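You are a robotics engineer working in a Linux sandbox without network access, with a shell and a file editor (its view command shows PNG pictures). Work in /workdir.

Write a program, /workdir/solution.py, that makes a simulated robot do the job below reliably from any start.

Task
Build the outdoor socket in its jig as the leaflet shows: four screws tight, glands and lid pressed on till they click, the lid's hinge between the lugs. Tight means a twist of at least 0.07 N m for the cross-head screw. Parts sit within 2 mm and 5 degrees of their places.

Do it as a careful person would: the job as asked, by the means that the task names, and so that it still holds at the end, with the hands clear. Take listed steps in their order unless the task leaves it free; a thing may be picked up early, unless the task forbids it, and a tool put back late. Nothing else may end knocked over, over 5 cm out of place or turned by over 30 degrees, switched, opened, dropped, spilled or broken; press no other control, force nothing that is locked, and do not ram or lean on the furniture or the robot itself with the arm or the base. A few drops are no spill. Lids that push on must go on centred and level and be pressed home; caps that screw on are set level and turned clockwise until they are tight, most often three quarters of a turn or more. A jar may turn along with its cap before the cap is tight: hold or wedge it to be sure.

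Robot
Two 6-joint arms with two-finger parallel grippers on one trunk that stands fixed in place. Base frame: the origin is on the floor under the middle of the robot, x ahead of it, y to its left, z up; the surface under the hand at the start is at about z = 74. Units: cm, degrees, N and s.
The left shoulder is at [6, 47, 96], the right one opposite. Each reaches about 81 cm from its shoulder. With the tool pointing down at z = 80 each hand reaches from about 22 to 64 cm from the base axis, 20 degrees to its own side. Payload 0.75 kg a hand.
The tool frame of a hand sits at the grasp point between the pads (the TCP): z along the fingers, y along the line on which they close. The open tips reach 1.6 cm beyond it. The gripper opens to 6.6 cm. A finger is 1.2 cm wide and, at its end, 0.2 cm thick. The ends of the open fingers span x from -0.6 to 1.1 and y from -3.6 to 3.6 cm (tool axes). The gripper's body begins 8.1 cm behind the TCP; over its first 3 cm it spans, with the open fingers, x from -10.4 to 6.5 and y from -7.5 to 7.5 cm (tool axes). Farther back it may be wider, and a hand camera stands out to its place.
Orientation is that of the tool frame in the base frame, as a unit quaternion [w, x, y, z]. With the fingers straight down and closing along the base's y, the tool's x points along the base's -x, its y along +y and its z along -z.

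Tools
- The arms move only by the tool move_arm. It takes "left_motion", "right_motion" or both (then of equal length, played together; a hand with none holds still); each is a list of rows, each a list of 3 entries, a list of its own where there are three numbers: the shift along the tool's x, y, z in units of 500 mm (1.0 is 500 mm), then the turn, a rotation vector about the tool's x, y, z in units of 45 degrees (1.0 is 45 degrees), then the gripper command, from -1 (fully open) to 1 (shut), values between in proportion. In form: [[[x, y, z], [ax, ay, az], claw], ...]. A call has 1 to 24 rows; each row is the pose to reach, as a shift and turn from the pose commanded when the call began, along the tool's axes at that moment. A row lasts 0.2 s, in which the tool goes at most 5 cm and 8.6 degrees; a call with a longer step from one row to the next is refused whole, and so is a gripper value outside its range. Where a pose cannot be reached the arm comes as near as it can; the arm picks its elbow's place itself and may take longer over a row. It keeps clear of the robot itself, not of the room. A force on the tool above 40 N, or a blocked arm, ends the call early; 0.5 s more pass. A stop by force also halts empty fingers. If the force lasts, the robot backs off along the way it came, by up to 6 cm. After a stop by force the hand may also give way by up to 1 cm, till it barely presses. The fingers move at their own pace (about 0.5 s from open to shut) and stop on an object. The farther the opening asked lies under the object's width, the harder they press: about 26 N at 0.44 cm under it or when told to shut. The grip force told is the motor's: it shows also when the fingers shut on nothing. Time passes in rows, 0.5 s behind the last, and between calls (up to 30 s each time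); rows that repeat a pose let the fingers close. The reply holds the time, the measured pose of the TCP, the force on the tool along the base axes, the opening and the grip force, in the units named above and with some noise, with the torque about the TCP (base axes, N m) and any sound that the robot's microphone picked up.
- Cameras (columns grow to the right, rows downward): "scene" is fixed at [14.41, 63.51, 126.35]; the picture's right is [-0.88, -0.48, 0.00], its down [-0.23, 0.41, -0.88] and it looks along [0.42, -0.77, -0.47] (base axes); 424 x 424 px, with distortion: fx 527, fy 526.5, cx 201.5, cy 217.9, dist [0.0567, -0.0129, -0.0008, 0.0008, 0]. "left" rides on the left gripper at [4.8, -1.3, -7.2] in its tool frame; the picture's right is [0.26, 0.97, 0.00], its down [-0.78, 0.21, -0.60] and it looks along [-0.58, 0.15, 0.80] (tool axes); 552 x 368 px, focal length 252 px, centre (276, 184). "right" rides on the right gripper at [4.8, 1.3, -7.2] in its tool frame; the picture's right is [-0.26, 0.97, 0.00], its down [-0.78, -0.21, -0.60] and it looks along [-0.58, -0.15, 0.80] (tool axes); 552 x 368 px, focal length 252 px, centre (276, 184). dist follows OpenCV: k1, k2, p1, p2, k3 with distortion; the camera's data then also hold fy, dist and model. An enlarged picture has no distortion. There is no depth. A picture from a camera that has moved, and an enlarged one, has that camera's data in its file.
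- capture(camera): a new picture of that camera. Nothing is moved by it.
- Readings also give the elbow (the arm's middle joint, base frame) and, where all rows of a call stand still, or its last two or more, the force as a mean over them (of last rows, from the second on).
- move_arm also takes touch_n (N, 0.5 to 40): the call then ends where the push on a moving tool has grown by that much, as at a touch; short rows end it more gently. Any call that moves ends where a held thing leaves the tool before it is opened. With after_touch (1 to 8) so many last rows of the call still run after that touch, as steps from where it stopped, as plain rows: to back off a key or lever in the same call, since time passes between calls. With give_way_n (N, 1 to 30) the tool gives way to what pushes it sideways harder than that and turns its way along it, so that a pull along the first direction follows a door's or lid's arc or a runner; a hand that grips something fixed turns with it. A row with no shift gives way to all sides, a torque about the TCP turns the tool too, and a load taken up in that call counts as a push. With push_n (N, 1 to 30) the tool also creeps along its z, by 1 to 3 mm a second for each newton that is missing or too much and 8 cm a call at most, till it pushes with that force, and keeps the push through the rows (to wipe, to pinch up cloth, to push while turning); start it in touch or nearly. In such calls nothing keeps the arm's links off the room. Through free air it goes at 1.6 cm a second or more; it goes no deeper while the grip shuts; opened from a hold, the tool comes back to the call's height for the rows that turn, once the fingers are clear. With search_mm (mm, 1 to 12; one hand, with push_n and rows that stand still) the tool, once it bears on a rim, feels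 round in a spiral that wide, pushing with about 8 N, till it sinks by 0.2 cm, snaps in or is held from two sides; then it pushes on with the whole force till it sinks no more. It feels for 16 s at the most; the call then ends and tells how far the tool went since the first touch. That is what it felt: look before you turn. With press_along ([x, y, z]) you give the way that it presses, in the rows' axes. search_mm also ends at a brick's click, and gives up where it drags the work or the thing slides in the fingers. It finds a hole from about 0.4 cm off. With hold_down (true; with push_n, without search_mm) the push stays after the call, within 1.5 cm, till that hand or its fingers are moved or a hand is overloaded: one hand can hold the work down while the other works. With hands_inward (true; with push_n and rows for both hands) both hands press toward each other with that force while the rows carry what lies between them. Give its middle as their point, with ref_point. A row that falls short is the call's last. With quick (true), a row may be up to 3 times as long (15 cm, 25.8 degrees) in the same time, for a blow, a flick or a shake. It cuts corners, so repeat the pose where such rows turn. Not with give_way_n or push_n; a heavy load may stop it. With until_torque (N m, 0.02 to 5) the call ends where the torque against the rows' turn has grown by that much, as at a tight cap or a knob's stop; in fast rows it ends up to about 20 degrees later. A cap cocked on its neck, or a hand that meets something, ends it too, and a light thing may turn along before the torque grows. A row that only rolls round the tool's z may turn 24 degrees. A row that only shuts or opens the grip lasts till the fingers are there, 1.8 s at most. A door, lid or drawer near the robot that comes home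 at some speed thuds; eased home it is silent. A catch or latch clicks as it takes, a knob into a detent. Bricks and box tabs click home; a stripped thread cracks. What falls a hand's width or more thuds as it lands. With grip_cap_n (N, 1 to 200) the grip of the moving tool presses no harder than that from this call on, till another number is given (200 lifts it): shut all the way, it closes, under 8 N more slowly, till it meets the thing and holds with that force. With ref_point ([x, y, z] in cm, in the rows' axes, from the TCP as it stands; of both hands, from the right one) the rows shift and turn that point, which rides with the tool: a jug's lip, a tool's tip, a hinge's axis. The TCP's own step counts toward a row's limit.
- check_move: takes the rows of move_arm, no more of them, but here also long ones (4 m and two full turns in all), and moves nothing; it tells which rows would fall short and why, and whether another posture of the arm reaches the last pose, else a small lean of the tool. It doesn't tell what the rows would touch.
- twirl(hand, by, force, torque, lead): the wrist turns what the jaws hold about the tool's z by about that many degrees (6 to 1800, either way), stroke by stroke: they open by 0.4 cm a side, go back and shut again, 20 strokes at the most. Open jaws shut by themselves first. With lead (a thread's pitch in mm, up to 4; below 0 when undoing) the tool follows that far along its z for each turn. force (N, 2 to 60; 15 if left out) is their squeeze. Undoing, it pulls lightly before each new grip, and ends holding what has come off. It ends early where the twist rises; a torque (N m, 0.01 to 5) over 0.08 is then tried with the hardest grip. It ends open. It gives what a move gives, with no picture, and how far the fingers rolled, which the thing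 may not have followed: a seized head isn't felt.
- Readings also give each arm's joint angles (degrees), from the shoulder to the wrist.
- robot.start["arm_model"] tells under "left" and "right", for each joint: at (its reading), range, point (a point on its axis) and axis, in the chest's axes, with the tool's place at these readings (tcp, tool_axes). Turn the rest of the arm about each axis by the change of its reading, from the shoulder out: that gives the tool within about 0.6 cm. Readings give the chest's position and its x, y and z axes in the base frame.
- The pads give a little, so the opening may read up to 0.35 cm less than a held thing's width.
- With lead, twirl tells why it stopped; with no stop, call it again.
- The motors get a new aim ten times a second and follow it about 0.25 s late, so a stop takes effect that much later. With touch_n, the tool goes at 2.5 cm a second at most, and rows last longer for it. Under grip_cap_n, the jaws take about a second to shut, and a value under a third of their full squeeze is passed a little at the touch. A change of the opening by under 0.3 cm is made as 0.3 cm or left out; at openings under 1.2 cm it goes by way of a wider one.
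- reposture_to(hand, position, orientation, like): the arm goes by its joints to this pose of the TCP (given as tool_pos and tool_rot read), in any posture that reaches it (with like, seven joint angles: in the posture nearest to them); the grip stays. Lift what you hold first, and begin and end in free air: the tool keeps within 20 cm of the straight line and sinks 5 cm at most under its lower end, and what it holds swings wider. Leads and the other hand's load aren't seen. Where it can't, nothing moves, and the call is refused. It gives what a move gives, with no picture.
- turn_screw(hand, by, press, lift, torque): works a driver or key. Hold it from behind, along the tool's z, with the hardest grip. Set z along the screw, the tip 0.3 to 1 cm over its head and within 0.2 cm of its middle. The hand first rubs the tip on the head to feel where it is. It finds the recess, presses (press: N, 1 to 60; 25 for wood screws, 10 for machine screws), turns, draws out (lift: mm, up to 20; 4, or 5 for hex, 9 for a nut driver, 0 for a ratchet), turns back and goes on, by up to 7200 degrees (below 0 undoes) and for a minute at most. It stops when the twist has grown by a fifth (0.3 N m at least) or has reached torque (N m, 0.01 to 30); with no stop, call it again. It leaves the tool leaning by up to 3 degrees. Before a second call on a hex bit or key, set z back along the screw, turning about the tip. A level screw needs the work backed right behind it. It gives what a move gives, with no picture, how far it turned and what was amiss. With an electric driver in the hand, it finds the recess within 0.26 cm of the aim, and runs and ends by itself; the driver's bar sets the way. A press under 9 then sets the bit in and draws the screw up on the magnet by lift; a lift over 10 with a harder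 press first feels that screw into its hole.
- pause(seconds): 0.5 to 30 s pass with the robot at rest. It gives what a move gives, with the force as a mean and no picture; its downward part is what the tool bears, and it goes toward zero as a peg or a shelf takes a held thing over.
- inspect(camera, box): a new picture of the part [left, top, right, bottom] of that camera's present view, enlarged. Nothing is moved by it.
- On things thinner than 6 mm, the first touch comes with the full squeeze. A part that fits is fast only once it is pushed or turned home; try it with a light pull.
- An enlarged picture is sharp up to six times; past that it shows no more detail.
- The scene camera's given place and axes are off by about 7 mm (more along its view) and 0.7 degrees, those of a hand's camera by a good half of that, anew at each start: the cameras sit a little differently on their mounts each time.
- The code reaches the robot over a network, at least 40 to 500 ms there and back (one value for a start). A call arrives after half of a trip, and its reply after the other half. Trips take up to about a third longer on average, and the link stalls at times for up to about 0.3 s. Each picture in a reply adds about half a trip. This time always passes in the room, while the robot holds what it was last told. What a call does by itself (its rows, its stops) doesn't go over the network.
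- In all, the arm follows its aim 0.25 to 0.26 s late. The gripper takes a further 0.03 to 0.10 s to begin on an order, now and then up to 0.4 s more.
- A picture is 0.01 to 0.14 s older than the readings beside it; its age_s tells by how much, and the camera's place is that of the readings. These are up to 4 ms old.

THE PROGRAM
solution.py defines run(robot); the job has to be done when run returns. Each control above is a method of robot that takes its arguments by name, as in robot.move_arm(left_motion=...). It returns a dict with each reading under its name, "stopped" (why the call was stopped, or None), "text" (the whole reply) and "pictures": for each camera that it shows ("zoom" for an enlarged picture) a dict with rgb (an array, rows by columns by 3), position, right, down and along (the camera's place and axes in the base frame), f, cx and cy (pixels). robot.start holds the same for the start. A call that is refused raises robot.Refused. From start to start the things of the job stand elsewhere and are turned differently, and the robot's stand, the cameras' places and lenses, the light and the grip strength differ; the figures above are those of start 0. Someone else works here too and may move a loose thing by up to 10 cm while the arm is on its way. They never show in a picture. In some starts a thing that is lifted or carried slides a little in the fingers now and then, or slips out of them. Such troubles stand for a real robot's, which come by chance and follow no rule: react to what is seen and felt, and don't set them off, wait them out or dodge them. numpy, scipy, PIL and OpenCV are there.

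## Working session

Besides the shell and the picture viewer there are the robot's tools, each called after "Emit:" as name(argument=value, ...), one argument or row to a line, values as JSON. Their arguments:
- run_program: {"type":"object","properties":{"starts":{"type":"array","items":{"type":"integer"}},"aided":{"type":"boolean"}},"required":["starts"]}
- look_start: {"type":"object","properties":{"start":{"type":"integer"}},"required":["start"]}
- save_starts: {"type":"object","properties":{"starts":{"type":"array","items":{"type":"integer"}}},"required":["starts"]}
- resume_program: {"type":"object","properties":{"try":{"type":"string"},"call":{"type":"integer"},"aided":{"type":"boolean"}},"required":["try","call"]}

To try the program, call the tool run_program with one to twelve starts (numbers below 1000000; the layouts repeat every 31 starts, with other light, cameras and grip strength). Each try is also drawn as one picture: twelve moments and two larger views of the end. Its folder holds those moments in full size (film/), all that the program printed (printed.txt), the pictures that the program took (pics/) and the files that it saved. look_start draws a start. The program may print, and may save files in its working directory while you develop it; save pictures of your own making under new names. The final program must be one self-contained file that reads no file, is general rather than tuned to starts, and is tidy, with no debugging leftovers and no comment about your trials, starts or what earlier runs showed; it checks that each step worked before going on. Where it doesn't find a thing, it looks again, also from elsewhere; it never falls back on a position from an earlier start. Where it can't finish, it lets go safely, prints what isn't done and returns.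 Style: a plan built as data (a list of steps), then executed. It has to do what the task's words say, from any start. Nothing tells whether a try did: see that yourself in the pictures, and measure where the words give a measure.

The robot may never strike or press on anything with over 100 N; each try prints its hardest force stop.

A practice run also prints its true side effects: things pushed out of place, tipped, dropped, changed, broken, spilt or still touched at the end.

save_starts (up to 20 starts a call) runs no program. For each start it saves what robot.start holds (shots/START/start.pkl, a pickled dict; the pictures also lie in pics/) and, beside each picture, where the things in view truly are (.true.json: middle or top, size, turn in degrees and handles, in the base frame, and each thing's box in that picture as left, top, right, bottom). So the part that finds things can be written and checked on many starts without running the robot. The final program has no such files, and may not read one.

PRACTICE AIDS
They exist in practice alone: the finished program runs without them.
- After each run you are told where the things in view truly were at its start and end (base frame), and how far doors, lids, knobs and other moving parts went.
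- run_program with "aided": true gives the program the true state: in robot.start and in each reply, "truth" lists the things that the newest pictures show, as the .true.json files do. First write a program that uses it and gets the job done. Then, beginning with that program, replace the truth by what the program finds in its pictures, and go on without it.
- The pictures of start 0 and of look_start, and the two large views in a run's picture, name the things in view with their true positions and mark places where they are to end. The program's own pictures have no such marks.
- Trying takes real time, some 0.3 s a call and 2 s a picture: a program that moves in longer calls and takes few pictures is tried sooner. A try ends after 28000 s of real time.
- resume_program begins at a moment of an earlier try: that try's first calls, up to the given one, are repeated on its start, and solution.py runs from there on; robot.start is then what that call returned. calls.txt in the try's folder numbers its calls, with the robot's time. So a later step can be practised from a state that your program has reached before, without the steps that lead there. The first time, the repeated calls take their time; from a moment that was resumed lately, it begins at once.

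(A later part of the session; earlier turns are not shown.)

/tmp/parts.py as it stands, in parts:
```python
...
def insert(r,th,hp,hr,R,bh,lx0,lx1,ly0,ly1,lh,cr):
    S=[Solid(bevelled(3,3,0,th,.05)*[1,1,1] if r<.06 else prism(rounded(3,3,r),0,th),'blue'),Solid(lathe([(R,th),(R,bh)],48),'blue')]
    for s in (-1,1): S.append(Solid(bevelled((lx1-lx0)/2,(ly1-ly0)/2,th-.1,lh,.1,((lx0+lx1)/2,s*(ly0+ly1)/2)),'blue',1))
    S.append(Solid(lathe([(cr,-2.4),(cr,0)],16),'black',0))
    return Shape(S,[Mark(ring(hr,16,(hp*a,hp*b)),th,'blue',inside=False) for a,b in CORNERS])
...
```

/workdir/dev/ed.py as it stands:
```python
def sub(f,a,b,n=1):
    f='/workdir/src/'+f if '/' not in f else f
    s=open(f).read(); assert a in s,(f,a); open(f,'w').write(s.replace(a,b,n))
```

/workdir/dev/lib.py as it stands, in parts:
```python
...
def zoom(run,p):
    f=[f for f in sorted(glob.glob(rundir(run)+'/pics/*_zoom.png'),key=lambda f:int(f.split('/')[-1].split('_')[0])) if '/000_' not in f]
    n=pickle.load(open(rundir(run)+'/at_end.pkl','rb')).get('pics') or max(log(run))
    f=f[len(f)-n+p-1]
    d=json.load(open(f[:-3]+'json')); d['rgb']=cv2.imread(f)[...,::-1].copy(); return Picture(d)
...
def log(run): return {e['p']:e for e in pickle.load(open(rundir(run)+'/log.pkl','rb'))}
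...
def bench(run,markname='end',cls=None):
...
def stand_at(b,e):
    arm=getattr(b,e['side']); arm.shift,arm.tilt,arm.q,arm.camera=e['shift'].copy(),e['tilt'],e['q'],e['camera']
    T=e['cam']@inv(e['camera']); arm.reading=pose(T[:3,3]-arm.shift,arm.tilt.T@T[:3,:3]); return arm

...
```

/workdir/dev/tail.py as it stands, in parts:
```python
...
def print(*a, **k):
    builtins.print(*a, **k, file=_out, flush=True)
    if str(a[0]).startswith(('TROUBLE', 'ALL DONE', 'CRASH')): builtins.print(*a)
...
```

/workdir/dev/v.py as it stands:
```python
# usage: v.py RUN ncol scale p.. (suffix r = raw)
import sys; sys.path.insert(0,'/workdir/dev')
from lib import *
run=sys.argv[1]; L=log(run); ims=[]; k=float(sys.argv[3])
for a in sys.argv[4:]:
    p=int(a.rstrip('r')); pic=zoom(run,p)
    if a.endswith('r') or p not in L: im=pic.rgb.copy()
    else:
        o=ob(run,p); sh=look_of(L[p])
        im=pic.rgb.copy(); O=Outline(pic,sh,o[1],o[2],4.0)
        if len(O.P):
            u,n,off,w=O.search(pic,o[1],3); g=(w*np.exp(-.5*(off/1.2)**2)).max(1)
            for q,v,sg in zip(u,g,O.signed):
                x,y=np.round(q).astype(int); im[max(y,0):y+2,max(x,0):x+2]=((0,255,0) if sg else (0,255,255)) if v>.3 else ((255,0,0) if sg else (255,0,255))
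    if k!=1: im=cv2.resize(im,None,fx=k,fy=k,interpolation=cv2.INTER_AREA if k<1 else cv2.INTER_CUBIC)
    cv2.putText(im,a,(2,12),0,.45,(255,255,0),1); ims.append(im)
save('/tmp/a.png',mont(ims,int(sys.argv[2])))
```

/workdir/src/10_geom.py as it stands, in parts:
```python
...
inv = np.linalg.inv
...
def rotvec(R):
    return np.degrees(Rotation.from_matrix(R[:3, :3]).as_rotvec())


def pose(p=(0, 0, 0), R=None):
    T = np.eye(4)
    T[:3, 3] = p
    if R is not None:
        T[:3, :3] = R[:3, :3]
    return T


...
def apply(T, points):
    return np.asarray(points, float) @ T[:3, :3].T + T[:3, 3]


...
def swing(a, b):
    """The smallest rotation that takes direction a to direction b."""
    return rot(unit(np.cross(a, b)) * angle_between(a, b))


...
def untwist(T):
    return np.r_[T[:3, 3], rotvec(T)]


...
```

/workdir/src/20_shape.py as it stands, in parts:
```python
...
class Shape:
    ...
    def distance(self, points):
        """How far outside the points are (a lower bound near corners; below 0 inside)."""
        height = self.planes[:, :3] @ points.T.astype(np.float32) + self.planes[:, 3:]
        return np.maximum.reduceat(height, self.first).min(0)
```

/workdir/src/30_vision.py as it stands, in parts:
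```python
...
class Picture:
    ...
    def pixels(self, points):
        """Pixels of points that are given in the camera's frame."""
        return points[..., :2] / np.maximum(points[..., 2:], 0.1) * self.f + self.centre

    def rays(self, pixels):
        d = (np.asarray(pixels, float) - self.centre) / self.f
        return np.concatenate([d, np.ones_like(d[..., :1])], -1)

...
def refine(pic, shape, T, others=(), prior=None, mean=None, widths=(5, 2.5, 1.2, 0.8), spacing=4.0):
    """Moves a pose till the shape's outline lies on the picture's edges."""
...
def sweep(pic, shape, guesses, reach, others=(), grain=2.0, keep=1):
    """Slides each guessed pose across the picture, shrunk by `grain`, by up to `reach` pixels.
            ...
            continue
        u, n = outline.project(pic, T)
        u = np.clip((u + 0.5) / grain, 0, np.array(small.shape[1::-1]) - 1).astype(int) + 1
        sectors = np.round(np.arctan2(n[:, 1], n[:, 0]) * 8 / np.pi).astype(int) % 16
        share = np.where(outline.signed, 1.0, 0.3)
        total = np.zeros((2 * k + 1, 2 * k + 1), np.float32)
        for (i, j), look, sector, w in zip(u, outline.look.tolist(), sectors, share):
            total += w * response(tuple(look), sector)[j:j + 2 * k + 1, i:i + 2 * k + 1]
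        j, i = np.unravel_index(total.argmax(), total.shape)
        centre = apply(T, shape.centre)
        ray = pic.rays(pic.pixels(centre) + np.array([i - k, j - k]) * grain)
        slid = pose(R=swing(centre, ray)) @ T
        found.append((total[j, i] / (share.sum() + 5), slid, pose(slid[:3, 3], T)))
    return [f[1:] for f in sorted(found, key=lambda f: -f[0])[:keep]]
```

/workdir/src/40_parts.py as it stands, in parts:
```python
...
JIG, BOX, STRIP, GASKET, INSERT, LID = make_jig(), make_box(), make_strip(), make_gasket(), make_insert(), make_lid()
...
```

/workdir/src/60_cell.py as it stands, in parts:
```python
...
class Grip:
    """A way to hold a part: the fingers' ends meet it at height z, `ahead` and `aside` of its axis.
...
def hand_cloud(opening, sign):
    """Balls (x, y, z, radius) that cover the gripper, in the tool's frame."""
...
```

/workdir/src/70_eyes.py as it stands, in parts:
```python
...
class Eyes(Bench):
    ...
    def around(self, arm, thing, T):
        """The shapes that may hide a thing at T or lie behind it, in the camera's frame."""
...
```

```bash
cd /workdir && export OMP_NUM_THREADS=1 OPENBLAS_NUM_THREADS=1 && python3 dev/v.py 051_start1 3 1 76 77 77r 79 81 83 && cp /tmp/a.png /tmp/b.png && python3 dev/v.py 051_start26 3 1 238 240 240r 250 262 262r; awk '/STEP 17/,0' runs/051_start21/dev.txt | cut -c1-170 | tail -28; ls runs/051_start26 runs/051_start26/film
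```

```text
  [1032 p288] r sees jig 0.83 n797 reach 0.2 d [-0.02 -0.01  0.01] [-0.1  0.2  0.1]
  line up [ 0.02  0.05 -0.1 ] [ 0.5 -1.3 -0.1]
[1038] settle (array([ 0.07, -0.02,  0.08]), array([ 0.12, -0.26, -0.13]))
  [1039 p289] r sees lid 0.73 n296 reach 0.2 d [-0.02 -0.03  0.07] [-0.8  0.2  0.2]
  [1040 p290] r sees jig 0.80 n731 reach 0.2 d [ 0.   -0.01  0.02] [ 0.1 -0.1  0. ]
  line up [ 0.05 -0.03  0.14] [-0.8  0.   0. ]
   feel left 0.84 short 0.46 [ 0.04 -0.14  0.46] [ 0.7  1.2 -0.1]
   feel left 0.64 short 0.45 [ 0.06 -0.1   0.45] [ 0.3  0.6 -0.2]
   feel left 0.44 short 0.36 [ 0.06 -0.07  0.36] [-0.4  0.9  1.5]
   feel left 0.24 short 0.34 [ 0.07 -0.05  0.34] [-0.7  0.   2.1]
   feel left 0.04 short 0.30 [ 0.06 -0.03  0.3 ] [-1.6 -0.8  2. ]
   feel left -0.16 short 0.25 [ 0.1  -0.03  0.25] [-3.  -1.7  4.8]
   press 8 [-0.04 -0.06 -0.09] [0.2 0.6 7.9]
   press 11 [-0.05 -0.07 -0.12] [ 1.   1.2 12.2]
   press 14 [-0.07 -0.09 -0.13] [ 2.3  2.3 14.1]
  [1050]  heard: snap
   press 17 [-0.09 -0.07 -0.26] [ 3.5  4.7 16.5]
[1052] jaws (6.6, 6.59)
[1054] jaws (6.6, 6.59)
  [1055 p291] r sees jig 0.86 n995 reach 0.3 d [-0.06 -0.01 -0.06] [-0.1 -0.  -0. ]
  [1056 p292] r sees lid 0.70 n268 reach 0.6 d [-0.03 -0.03  0.07] [1.2 0.7 1. ]
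  misfit lid [-0.03 -0.03  0.07  1.24  0.71  0.96]
CPU 10
MARK s18 call 1056 clock 1829.4
STEP 18 take the hands clear
CPU 0
ALL DONE
MARK end call 1059 clock 1839.7
runs/051_start26:
at_end.pkl
at_s0.pkl
at_s1.pkl
at_s10.pkl
at_s11.pkl
at_s12.pkl
at_s13.pkl
at_s14.pkl
at_s15.pkl
at_s16.pkl
at_s17.pkl
at_s2.pkl
at_s3.pkl
at_s4.pkl
at_s5.pkl
at_s6.pkl
at_s7.pkl
at_s8.pkl
at_s9.pkl
calls.txt
dev.txt
film
film.png
log.pkl
pics
printed.txt
set.pkl
solution.py

runs/051_start26/film:
00_0s.png
01_48s.png
02_100s.png
03_162s.png
04_254s.png
05_399s.png
06_551s.png
07_720s.png
08_891s.png
09_1099s.png
10_1352s.png
11_1646s.png
```

View /tmp/b.png

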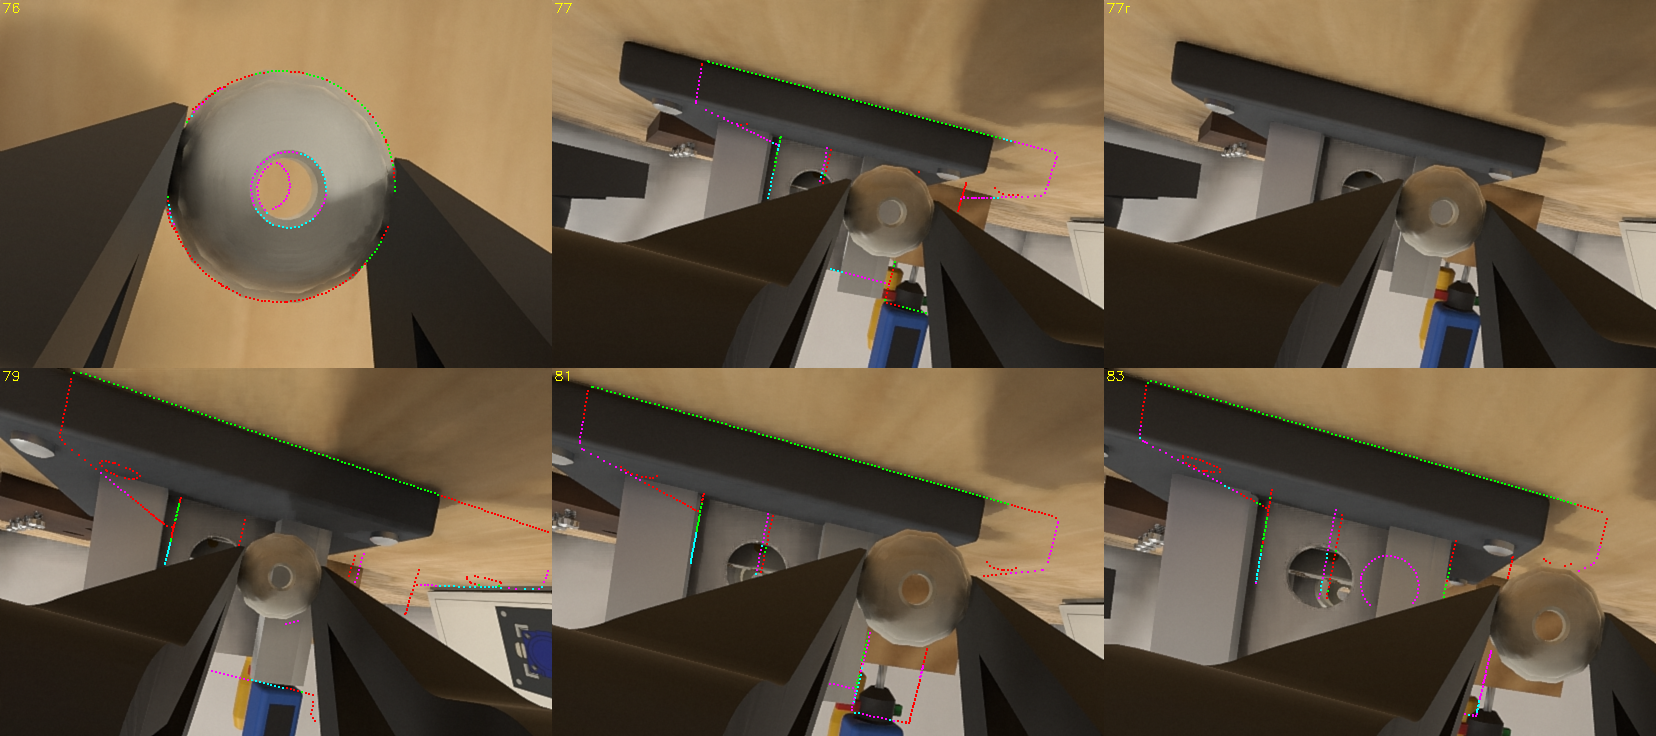

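View /tmp/a.png

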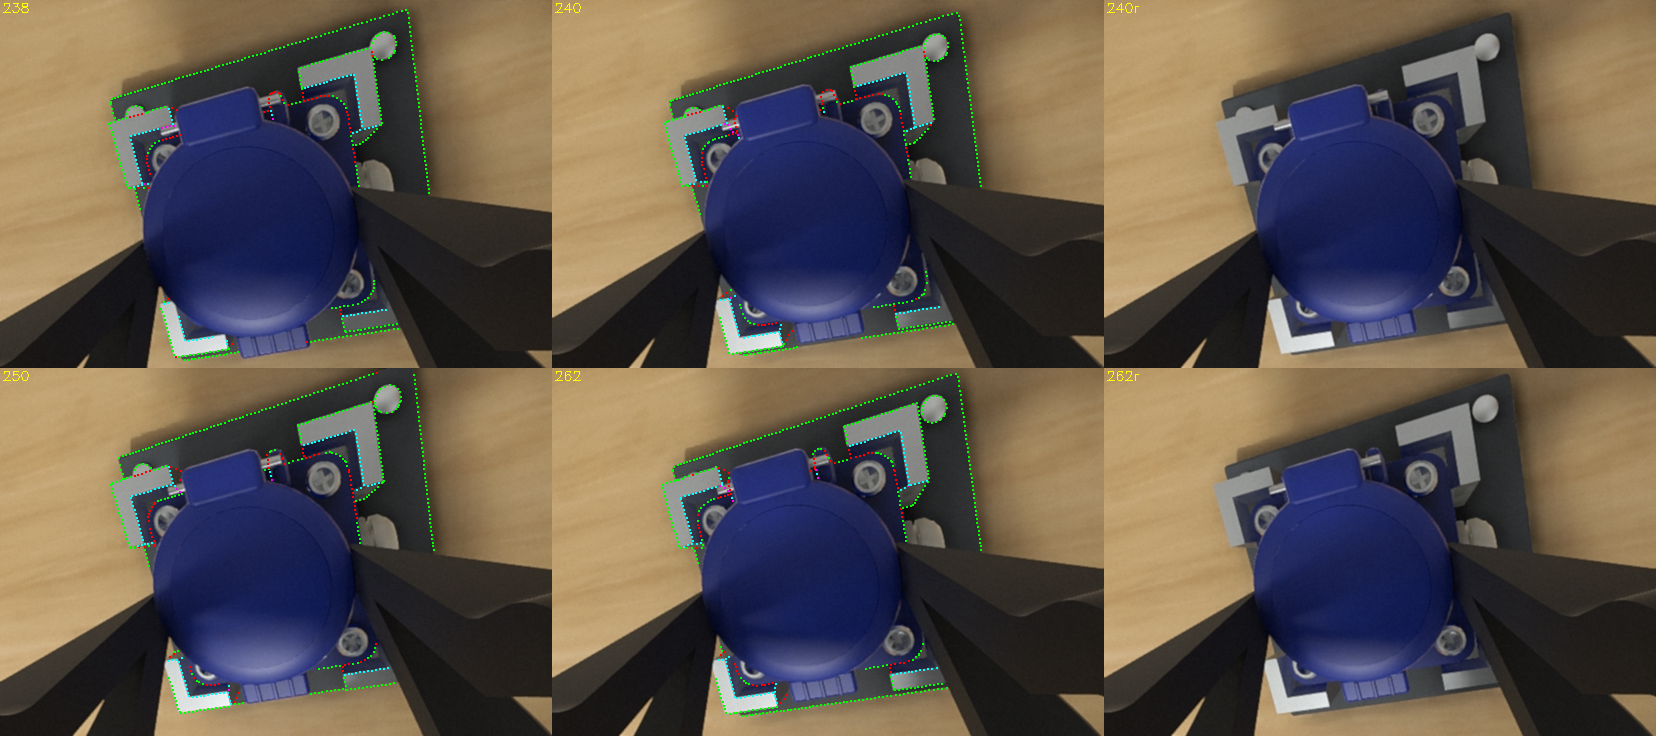

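```bash
cd /workdir && export OMP_NUM_THREADS=1 OPENBLAS_NUM_THREADS=1 && cat > /tmp/t.py <<'E'
import sys; sys.path.insert(0,'/workdir/dev')
from lib import *
for fl in (True,False):
  for lean in (8,12,15,18,22,25,29):
    row=[]
    for ahead in (0.3,0.7,1.0,1.3):
        g=Grip(1.5,2.8,1.2,0,lean,fl,ahead,0,0); r=[]
        for dx in (-0.3,0.0):
            cloud=apply(g.T,hand_cloud(1.5,1)[:,:3])
            r.append(next(d for d in np.arange(-.5,4,.025) if BOX.distance(cloud+(dx,0,.3+d)).min()>0.02))
        row.append('%.2f/%.2f'%tuple(r))
    print(fl,lean,*row)
E
python3 /tmp/t.py; for s in 21 29 1 26 7 25; do echo == $s; awk '/STEP 3/,/STEP 4/' runs/051_start$s/dev.txt | grep -E "plan|wriggle|held at|misfit|TROUBLE" | cut -c1-170 | head -12; done
```

```text
True 8 0.78/0.23 0.23/-0.35 -0.35/-0.35 -0.35/1.03
True 12 1.20/0.93 0.65/0.10 0.10/-0.15 -0.15/-0.15
True 15 1.30/1.05 1.05/0.53 0.53/0.25 0.25/0.00
True 18 1.68/1.43 1.18/0.90 0.90/0.40 0.40/0.15
True 22 1.83/1.58 1.58/1.33 1.33/0.85 0.85/0.63
True 25 1.93/1.93 1.70/1.48 1.48/1.25 1.25/1.03
True 29 2.30/2.08 2.08/1.88 1.88/1.45 1.45/1.25
False 8 -0.45/-0.45 -0.45/0.03 0.03/0.98 0.98/1.28
False 12 0.28/-0.30 -0.30/-0.30 -0.30/0.60 0.60/0.90
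False 15 0.93/0.10 0.10/-0.17 -0.17/-0.17 -0.17/0.88
False 18 1.03/0.48 0.48/-0.05 -0.05/-0.05 -0.05/0.20
False 22 1.43/1.18 0.90/0.40 0.40/0.15 0.15/0.15
False 25 1.53/1.28 1.28/0.78 0.78/0.30 0.30/0.30
False 29 1.90/1.68 1.45/1.20 1.20/0.75 0.75/0.50
== 21
[86] plan ('terminal strip', (False,), 'left', 0, array([-0. ,  0. ,  0.6]), 'F', array([29.,  3.]), 105, array([ 0.,  0., -1.]), False)
[98] plan ('terminal strip', (False,), 'left', 8, array([-0. ,  0. ,  1.1]), 'F', array([29.,  3.]), -75, array([-0.04,  0.13, -0.99]), False)
[123] plan ('terminal strip', (False,), 'right', 15, array([-1.1, -0. ,  1.1]), 'F', array([50.68, -5.15]), -180, array([ 0.26,  0.  , -0.97]), True)
   wriggle [0. 0. 0.] [0.24 0.18 0.5 ] [-4.4 -5.   2.2]
   wriggle [0.  0.2 0. ] [0.28 0.18 0.52] [-4.  -5.3  1.8]
   wriggle [-0.  -0.2 -0. ] [0.26 0.08 0.49] [3.4 4.2 0.8]
   wriggle [0.   0.35 0.  ] [0.29 0.26 0.67] [-3.3 -5.3  2.7]
   wriggle [-0.   -0.35 -0.  ] [ 0.04 -0.13  0.21] [ 4.4  5.  -0.9]
   wriggle [0.3 0.  0. ] [0.24 0.21 0.35] [-5.1 -5.1  1.8]
  held at [-0.11 -0.1   0.39 -0.39 -0.3  -0.4 ]
  misfit terminal strip [ 0.01  0.   -0.   -1.01 -0.36 -0.98]
== 29
[101] plan None
[101] plan None
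[101] plan None
[101] plan None
[185] plan ('terminal strip', (False,), 'left', 44, array([-0.09, -0.11,  0.85]), 'n', array([29., -9.]), -60, array([-0.12, -0.68, -0.72]), False)
TROUBLE in 3 lay the terminal strip into its pocket : the terminal strip slipped out of the fingers
[213] plan ('terminal strip', (False,), 'left', 44, array([0. , 0. , 1.1]), 'n', array([29., -9.]), -90, array([-0.  , -0.69, -0.72]), False)
[239] plan ('terminal strip', (False,), 'right', 15, array([ 1.1, -0. ,  1.1]), 'F', array([50.5 , -4.59]), 0, array([ 0.26, -0.  , -0.97]), True)
   wriggle [0. 0. 0.] [ 0.03 -0.02  0.45] [-0.7 -0.8  4.4]
   wriggle [0.  0.2 0. ] [0.07 0.09 0.36] [-4.5 -6.6  3. ]
   wriggle [-0.  -0.2 -0. ] [ 0.08 -0.09  0.27] [3.6 5.6 0.9]
   wriggle [0.   0.35 0.  ] [0.07 0.02 0.24] [-5.1 -7.3  2.8]
== 1
[138] plan ('terminal strip', (False,), 'left', 0, array([-0. ,  0. ,  1.1]), 'F', array([29.,  3.]), 120, array([ 0.,  0., -1.]), False)
[165] plan ('terminal strip', (False,), 'right', 15, array([1.1, 0. , 1.1]), 'F', array([50.73, -5.1 ]), 0, array([ 0.26,  0.  , -0.97]), True)
   wriggle [0. 0. 0.] [0.17 0.06 0.26] [-3.3 -3.6  2. ]
   wriggle [0.  0.2 0. ] [0.16 0.1  0.24] [-4.3 -6.   2. ]
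   wriggle [-0.  -0.2 -0. ] [ 0.14 -0.11  0.26] [ 6.6  6.7 -0.4]
   wriggle [0.   0.35 0.  ] [0.13 0.11 0.27] [-4.  -5.8  1.9]
   wriggle [-0.   -0.35 -0.  ] [ 0.17 -0.13  0.28] [ 6.2  6.5 -0.3]
   wriggle [0. 0. 0.] [ 0.15 -0.07  0.25] [-2.9 -4.3  1.2]
   wriggle [0.3 0.  0. ] [0.31 0.15 0.27] [-4.5 -4.1  1.5]
  held at [ 0.11  0.09  0.33  0.24  0.55 -0.05]
  misfit terminal strip [-0.07  0.02 -0.03  0.79  0.67  1.  ]
== 26
[74] plan ('terminal strip', (False,), 'left', 8, array([-0. ,  0. ,  1.1]), 'F', array([29.,  6.]), 105, array([-0.04,  0.13, -0.99]), False)
[111] plan ('terminal strip', (False,), 'right', 15, array([ 1.1, -0. ,  1.1]), 'F', array([50.35, -5.22]), 0, array([ 0.26, -0.  , -0.97]), True)
   wriggle [0. 0. 0.] [0.04 0.1  0.48] [-1.9 -2.7  4.2]
   wriggle [0.  0.2 0. ] [0.18 0.1  0.25] [-5.4 -7.2  2.2]
   wriggle [-0.  -0.2 -0. ] [ 0.11 -0.03  0.18] [ 3.9  4.2 -1. ]
   wriggle [0.3 0.  0. ] [0.25 0.11 0.26] [-4.3 -4.3  0.5]
  held at [0.1  0.1  0.31 0.21 0.1  0.3 ]
  misfit terminal strip [-0.07  0.06 -0.04  1.16  0.52  0.56]
== 7
[106] plan ('terminal strip', (False,), 'left', 0, array([0. , 0. , 0.6]), 'n', array([29.,  3.]), -75, array([ 0.,  0., -1.]), False)
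[113] plan ('terminal strip', (False,), 'left', 0, array([0. , 0. , 0.6]), 'F', array([29.,  3.]), -75, array([ 0.,  0., -1.]), False)
[138] plan ('terminal strip', (False,), 'right', 15, array([-1.1,  0. ,  1.1]), 'F', array([50.59, -4.09]), -180, array([ 0.26,  0.  , -0.97]), True)
[147] plan ('terminal strip', (False,), 'right', 18, array([-1.25, -0.  ,  1.1 ]), 'F', array([50.59, -4.09]), -180, array([ 0.31,  0.  , -0.95]), True)
   wriggle [0. 0. 0.] [0.18 0.13 0.41] [-0.3 -1.4  4.9]
   wriggle [0.  0.2 0. ] [0.2  0.12 0.38] [-4.4 -7.3  4.5]
   wriggle [-0.  -0.2 -0. ] [ 0.24 -0.    0.38] [4.6 4.9 0.1]
   wriggle [0.   0.35 0.  ] [0.23 0.2  0.55] [-4.8 -7.4  3.7]
   wriggle [-0.   -0.35 -0.  ] [ 0.18 -0.08  0.41] [ 5.   5.6 -0.1]
   wriggle [0. 0. 0.] [0.14 0.15 0.51] [-3.1 -5.4  2.5]
   wriggle [0.3 0.  0. ] [0.42 0.01 0.45] [-4.9 -5.9  2.5]
  held at [-0.26 -0.14  0.47 -0.22  0.64 -0.05]
== 25
[109] plan ('terminal strip', (False,), 'left', 0, array([0. , 0. , 1.1]), 'F', array([29.,  3.]), 90, array([ 0.,  0., -1.]), False)
[144] plan ('terminal strip', (False,), 'right', 25, array([ 1.1, -0. ,  1.1]), 'n', array([55.92, -4.86]), 0, array([ 0.42,  0.  , -0.91]), True)
TROUBLE in 3 lay the terminal strip into its pocket : the jig does not show
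TROUBLE in 3 lay the terminal strip into its pocket : the right arm cannot go straight to where it should
TROUBLE in 3 lay the terminal strip into its pocket : the right arm cannot go straight to where it should
```

```bash
cd /workdir && awk '/STEP 8/,/STEP 9/' runs/051_start21/dev.txt | cut -c1-150 | head -75; grep -B6 -A3 "SHORT" runs/051_start26/dev.txt | cut -c1-250
```

```text
STEP 8 stand screw 1 in its hole
[402] plan ('screw 1', (False,), 'left', 44, array([ 0. , -0. , -0.4]), 'n', array([52.97, -2.86]), 37, array([ 0.18, -0.67, -0.72]), True)
[403] jaws (1.6, 1.63)
  [407 p114] l sees stand 0.85 n311 reach 3.2 d [-0.36 -0.87  0.19] [ 1.2  0.1 -0.4]
  [408 p115] l sees screw 1 0.72 n127 reach 0.5 d [-0.03 -0.07  0.01] [ 0.   0.1 -0.1]
  [410 p116] l sees screw 1 0.76 n100 reach 1.0 d [-0.14 -0.05 -0.05] [-0.3  0.4 -0. ]
[412] settle (array([ 0.03, -0.04, -0.  ]), array([0.01, 0.21, 0.02]))
[414] jaws (0, 0.82)
  [416 p117] l sees screw 1 0.93 n214 reach 0.3 d [ 0.04 -0.16 -0.  ] [-2.9  1.8 -0.1]
[416] pick (True, 0.82, array([-0.02, -0.13,  0.  , -2.06,  2.64, -0.11]))
  [419 p118] l sees jig 0.66 n817 reach 2.1 d [ 0.17 -0.52  0.4 ] [-2.2 -0.5  0.2]
  [422 p119] l sees screw 1 0.88 n217 reach 0.2 d [ 0.01 -0.03 -0.02] [ 0.4  0.4 -0. ]
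  [423 p120] l sees jig 0.70 n733 reach 0.6 d [ 0.12 -0.04 -0.05] [-0.1  0.1 -0.5]
  line up [-0.34 -0.27  1.17] [0.4 0.8 0.4]
[429] settle (array([-0.02, -0.02, -0.02]), array([-0.03,  0.2 , -0.04]))
  [430 p121] l sees screw 1 0.87 n216 reach 0.2 d [ 0.01 -0.02 -0.01] [ 0.1  0.  -0. ]
  [431 p122] l sees jig 0.58 n725 reach 0.3 d [0.03 0.02 0.05] [-0.1 -0.1  0.4]
  line up [-0.02 -0.09 -0.08] [ 0.2  0.3 -0.5]
[437] settle (array([-0.22,  0.11, -0.17]), array([-0.07,  0.34,  0.09]))
  [438 p123] l sees screw 1 0.88 n218 reach 0.2 d [ 0.   -0.01 -0.  ] [ 0.2 -0.2 -0. ]
  [439 p124] l sees jig 0.57 n762 reach 0.2 d [ 0.03 -0.   -0.  ] [-0.2 -0.   0.1]
  line up [-0.25  0.08 -0.17] [ 0.3  0.2 -0. ]
[445] settle (array([-0.03, -0.06, -0.09]), array([ 0.15, -0.15,  0.01]))
  [446 p125] l sees screw 1 0.88 n218 reach 0.2 d [-0.    0.01  0.  ] [-0.  0. -0.]
  [447 p126] l sees jig 0.58 n724 reach 0.2 d [-0.01  0.01  0.01] [-0.  -0.   0.1]
  line up [-0.02 -0.06 -0.1 ] [ 0.2 -0.1 -0.1]
   feel left 1.10 short 1.14 [ 0.02 -0.04  1.14] [ 1.  -0.7 -0.3]
   feel left 0.85 short 1.13 [ 0.12 -0.07  1.13] [ 1.4 -1.1  2.3]
  [451 p127] l sees screw 1 0.87 n219 reach 0.2 d [-0.01  0.02  0.02] [ 0.6  0.5 -0. ]
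  [452 p128] l sees jig 0.58 n746 reach 0.2 d [-0.01  0.02 -0.02] [ 0.2  0.  -0. ]
  line up [0.01 0.04 0.16] [0.5 0.7 0.1]
   feel left 1.36 short 1.50 [0.16 0.03 1.5 ] [ 3.2 -3.   0.2]
   feel left 1.11 short 1.20 [0.07 0.09 1.2 ] [ 3.3 -3.1  0.2]
   feel left 0.86 short 1.17 [0.08 0.09 1.17] [ 3.4 -3.2  0.7]
   feel left 0.61 short 1.15 [ 0.12 -0.01  1.15] [-2.2  0.9  4.2]
  [458 p129] l sees screw 1 0.90 n174 reach 0.2 d [-0.03  0.04  0.04] [ 1.1 -0.9 -0. ]
  [459 p130] l sees jig 0.61 n736 reach 0.2 d [ 0.03  0.03 -0.03] [ 0.1  0.1 -0.1]
  line up [-0.19 -0.08  0.33] [ 1.  -1.  -0.2]
[465] settle (array([-0.06, -0.13,  0.14]), array([0.04, 0.08, 0.02]))
  [466 p131] l sees screw 1 0.90 n176 reach 0.2 d [ 0.   -0.01 -0.  ] [ 0.  -0.1 -0. ]
  [467 p132] l sees jig 0.61 n731 reach 0.2 d [0.01 0.01 0.08] [ 0. -0. -0.]
  line up [-0.07 -0.14  0.06] [ 0. -0.  0.]
[473] settle (array([ 0.1 ,  0.08, -0.12]), array([ 0.  , -0.01,  0.02]))
  [474 p133] l sees screw 1 0.86 n186 reach 0.2 d [ 0.    0.01 -0.  ] [-0.1  0.1 -0. ]
  [475 p134] l sees jig 0.58 n710 reach 0.2 d [-0.02 -0.02 -0.02] [-0.  -0.1  0.1]
  line up [ 0.13  0.1  -0.11] [-0.1  0.1 -0.1]
[481] settle (array([-0.02,  0.12, -0.13]), array([ 0.12,  0.06, -0.29]))
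  [482 p135] l sees screw 1 0.89 n183 reach 0.2 d [-0.   -0.01 -0.  ] [ 0.1 -0.  -0. ]
  [483 p136] l sees jig 0.58 n710 reach 0.2 d [ 0.04 -0.01  0.02] [ 0.  -0.1  0.1]
  line up [-0.05  0.13 -0.16] [ 0.2  0.1 -0.4]
[489] settle (array([-0.11, -0.06, -0.5 ]), array([ 0.45,  0.45, -0.04]))
  [490 p137] l sees screw 1 0.87 n143 reach 0.2 d [-0.01  0.01  0.01] [ 0.4 -0.3 -0. ]
  [491 p138] l sees jig 0.61 n721 reach 0.2 d [-0.05  0.02 -0.02] [-0. -0.  0.]
  line up [-0.06 -0.05 -0.48] [ 0.9  0.2 -0.1]
[497] settle (array([-0.09,  0.01,  0.02]), array([0.16, 0.14, 0.04]))
  [498 p139] l sees screw 1 0.86 n202 reach 0.2 d [ 0.03 -0.07 -0.03] [-0.5 -0.  -0. ]
  [499 p140] l sees jig 0.62 n750 reach 0.2 d [0.03 0.02 0.01] [ 0.1 -0.  -0. ]
  line up [-0.09 -0.09 -0.02] [-0.4  0.1  0. ]
[504] settle (array([ 0.05,  0.01, -0.15]), array([-0.07,  0.18,  0.05]))
TROUBLE in 8 stand screw 1 in its hole : the screw 1 cannot be lined up
  [507 p141] l sees screw 1 0.92 n217 reach 0.6 d [-0.    0.01  0.  ] [-1.  -0.3 -0. ]
  [510 p142] l sees jig 0.71 n924 reach 0.6 d [-0.1   0.02  0.04] [ 0.1 -0.1 -0.1]
  [513 p143] l sees screw 1 0.86 n219 reach 0.2 d [-0.02  0.04  0.01] [ 0.8  0.6 -0. ]
  [514 p144] l sees jig 0.69 n748 reach 0.6 d [ 0.03 -0.04 -0.07] [0.1 0.  0.2]
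  line up [-0.08  0.19  1.23] [ 1.   0.9 -0.2]
[520] settle (array([-0.1 , -0.02, -0.12]), array([ 0.09, -0.01, -0.01]))
  [521 p145] l sees screw 1 0.88 n218 reach 0.2 d [ 0.03 -0.06 -0.02] [ 0.  0. -0.]
  [522 p146] l sees jig 0.61 n731 reach 0.3 d [0.07 0.03 0.  ] [-0.   0.  -0.1]
  line up [-0.15 -0.11 -0.13] [ 0.2 -0.   0. ]
[528] settle (array([ 0.07,  0.21, -0.09]), array([0.24, 0.11, 0.07]))
  [529 p147] l sees screw 1 0.80 n217 reach 0.2 d [ 0.01 -0.02 -0.01] [-0.   0.1 -0. ]
  [530 p148] l sees jig 0.61 n741 reach 0.2 d [0.01 0.01 0.01] [-0. -0.  0.]
  line up [ 0.07  0.18 -0.11] [ 0.3  0.2 -0. ]
[536] settle (array([0.1 , 0.05, 0.04]), array([-0.01, -0.05,  0.08]))
  [537 p149] l sees screw 1 0.81 n207 reach 0.2 d [ 0.01 -0.   -0.  ] [ 0.   0.1 -0. ]
[167] jaws (0, 2.13)
  [169 p54] r sees right gland 0.88 n326 reach 0.3 d [-0.03 -0.05 -0.  ] [0.4 1.2 0.3]
[169] pick (True, 2.13, array([-0.01,  0.01,  0.07,  1.1 ,  0.51,  0.25]))
  [170] CHECK right hand would fall short: row 8 (row 8: the arm can't take that pose from this posture; short by 2.3 cm and 8.0 degrees; another posture of the arm reaches the last pose)
  [171] CHECK right hand would fall short: row 8, 9, 10 (row 8: the arm can't take that pose from this posture; short by 3.0 cm and 9.0 degrees; another posture of the arm reaches the last pose)
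  [172] CHECK right hand would fall short: row 7 (row 7: the arm can't take that pose from this posture; short by 3.0 cm and 9.0 degrees; another posture of the arm reaches the last pose)
  [175] SHORT ["right hand out of reach, approached as far as the arm can: row 7 (row 7: the arm can't take that pose from this posture; short by 0.8 cm and 2.0 degrees)"]
TROUBLE in 4 press in the right gland : the right arm fell short of a pose
  [180 p55] r sees right gland 0.88 n321 reach 0.6 d [ 0.   -0.01 -0.02] [-1.1 -0.5  0.3]
  [185 p56] r sees jig 0.62 n700 reach 2.6 d [ 1.6  -0.64  0.06] [-0.6 -0.3 -3.6]
```

```bash
cd /workdir && export OMP_NUM_THREADS=1 OPENBLAS_NUM_THREADS=1 && cat > /tmp/p.py <<'E'
import sys; sys.path.insert(0,'/workdir/dev')
from ed import sub
sub('src/30_vision.py','''        j, i = np.unravel_index(total.argmax(), total.shape)
        centre = apply(T, shape.centre)
        ray = pic.rays(pic.pixels(centre) + np.array([i - k, j - k]) * grain)
        slid = pose(R=swing(centre, ray)) @ T
        found.append((total[j, i] / (share.sum() + 5), slid, pose(slid[:3, 3], T)))
''','''        centre = apply(T, shape.centre)
        for _ in range(math.ceil(keep / len(guesses))):
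            j, i = np.unravel_index(total.argmax(), total.shape)
            ray = pic.rays(pic.pixels(centre) + np.array([i - k, j - k]) * grain)
            slid = pose(R=swing(centre, ray)) @ T
            found.append((total[j, i] / (share.sum() + 5), slid, pose(slid[:3, 3], T)))
            total[max(j - 5, 0):j + 6, max(i - 5, 0):i + 6] = 0
''')
E
python3 /tmp/p.py; cat > /tmp/t.py <<'E'
import sys; sys.path.insert(0,'/workdir/dev')
from lib import *
run='051_start1'; b=bench(run,'s5'); L=log(run); e=L[77]
arm=stand_at(b,e); arm.width=2.15; arm.held=b.glands[1]; arm.grip=e['camera']@L[76]['T']
pic=zoom(run,77); view=inv(e['cam']); T=view@e['guesses'][0]; others=b.around(arm,b.jig,e['guesses'][0])
for s,m in sweep(pic,b.jig.look,[T],e['reach']*pic.f/apply(T,JIG.centre)[2],others,6,6)+[(T,T)]:
    f=refine(pic,b.jig.look,s,others,e['prior'],m,np.geomspace(13,3.6,3)); f2=refine(pic,b.jig.look,f.T,others,e['prior'],m,(2.1,1.2),3)
    print(untwist(inv(T)@s),f.score,f.count,f.evidence,'|',f2.score,f2.count,f2.evidence,untwist(inv(T)@f2.T))
print(pic.f,apply(T,JIG.centre))
for p,e in L.items():
    if e['name']=='jig' and e['score']>.55: print(p,e['side'],e['q'].round(),e['shift'].round(2),rotvec(e['tilt']).round(1),round(e['score'],2))
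E
python3 /tmp/t.py
```

```text
[-0.994  0.082 -0.369  1.093 -0.049 -2.954] 0.8285369695106926 325 155.39031556496957 | 0.7368369601112869 404 149.0450045856598 [-0.81   0.05  -0.497  1.404  1.645 -0.087]
[ 1.699  0.129 -0.729  2.163  0.014  5.042] 0.650022745312415 275 56.44071418902384 | 0.6201065511540974 377 60.27774245519771 [ 1.724  0.543 -0.829  5.457 -0.187  7.54 ]
[-2.879  0.401 -1.072  3.186 -0.143 -8.609] 0.622509393172993 283 44.99562376631213 | 0.6038682416340299 382 41.939535424473085 [-2.873  0.501 -0.534  3.603  1.863 -0.908]
[ 2.568  0.038  1.594 -4.72   0.159  7.601] 0.4406556503208431 196 21.86214355764054 | 0.2445733717831591 271 -25.873628911275304 [ 2.29  -2.331  0.773  0.436 -4.706  3.047]
[-1.193 -0.029  1.529 -4.517  0.043 -3.523] 0.5991744295674437 239 44.96687348460496 | 0.33962138597670444 372 -3.8313517346675905 [-0.728  0.503  0.461  8.611 -2.348 -3.11 ]
[ 0.63  -0.085  1.419 -4.188  0.092  1.864] 0.46848832195907003 257 50.08836148873681 | 0.31811035429459555 364 25.72653711643794 [1.509 0.342 0.033 8.02  1.141 3.967]
[ 0.  0.  0. -0.  0.  0.] 0.8204914565182071 327 154.50191013434932 | 0.7380087176269576 403 149.89758245716746 [-0.813  0.047 -0.499  1.41   1.655 -0.105]
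374.3 [-2.799 -2.517 18.994]
4 right [ 52. -63.  59.  -0.  93.  52.] [0. 0. 0.] [0. 0. 0.] 0.69
10 right [ 34. -79.  80.  -1.  89.  33.] [0.   0.   0.39] [ 1.1  0.8 -1.2] 0.76
12 left [-53. -62.  59.   0.  93. -52.] [0. 0. 0.] [0. 0. 0.] 0.88
29 right [  53.  -22.   17.  -13.   85. -129.] [ 0.11 -0.13  0.22] [ 1.   0.8 -1.2] 0.87
31 right [  47.  -24.   27.  -12.   78. -132.] [0.12 0.   0.02] [ 1.3  0.4 -1.2] 0.8
33 right [  47.  -25.   31.  -13.   74. -132.] [ 0.2  -0.04  0.05] [ 1.7  0.7 -1.3] 0.81
34 right [  47.  -24.   32.  -13.   72. -131.] [ 0.21 -0.05  0.01] [ 1.6  0.7 -1.4] 0.84
44 right [  47.  -23.   31.  -12.   72. -132.] [ 0.18 -0.05  0.26] [ 1.   0.7 -1.4] 0.83
46 right [  47.  -22.   30.  -12.   73. -132.] [ 0.17 -0.02  0.06] [ 1.6  0.5 -1.4] 0.77
48 right [  47.  -22.   33.  -13.   69. -131.] [0.15 0.   0.06] [ 1.5  0.5 -1.4] 0.78
50 right [  47.  -22.   33.  -13.   69. -131.] [ 0.15 -0.01  0.04] [ 1.5  0.6 -1.5] 0.78
52 right [  47.  -20.   35.  -13.   65. -130.] [ 0.15 -0.02  0.02] [ 1.5  0.6 -1.5] 0.8
54 right [  47.  -19.   35.  -13.   65. -130.] [ 0.17 -0.01 -0.01] [ 1.5  0.5 -1.5] 0.82
56 right [  47.  -18.   32.  -13.   66. -131.] [ 0.18 -0.02 -0.01] [ 1.5  0.4 -1.4] 0.72
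63 right [  21.  -41.   92.   92.   40. -156.] [ 0.08 -0.11 -0.23] [ 1.8 -0.5 -1.3] 0.65
65 right [  27.  -35.   87.  100.   37. -161.] [ 0.56 -0.48 -0.03] [ 1.7  0.7 -2. ] 0.64
67 right [  28.  -34.   85.   98.   36. -159.] [ 0.6  -0.43  0.02] [ 2.8  0.7 -2.2] 0.65
77 left [-28. -21.  59. -80.  51. 119.] [ 0.11  0.22 -0.32] [-0.   2.6  0.5] 0.59
```

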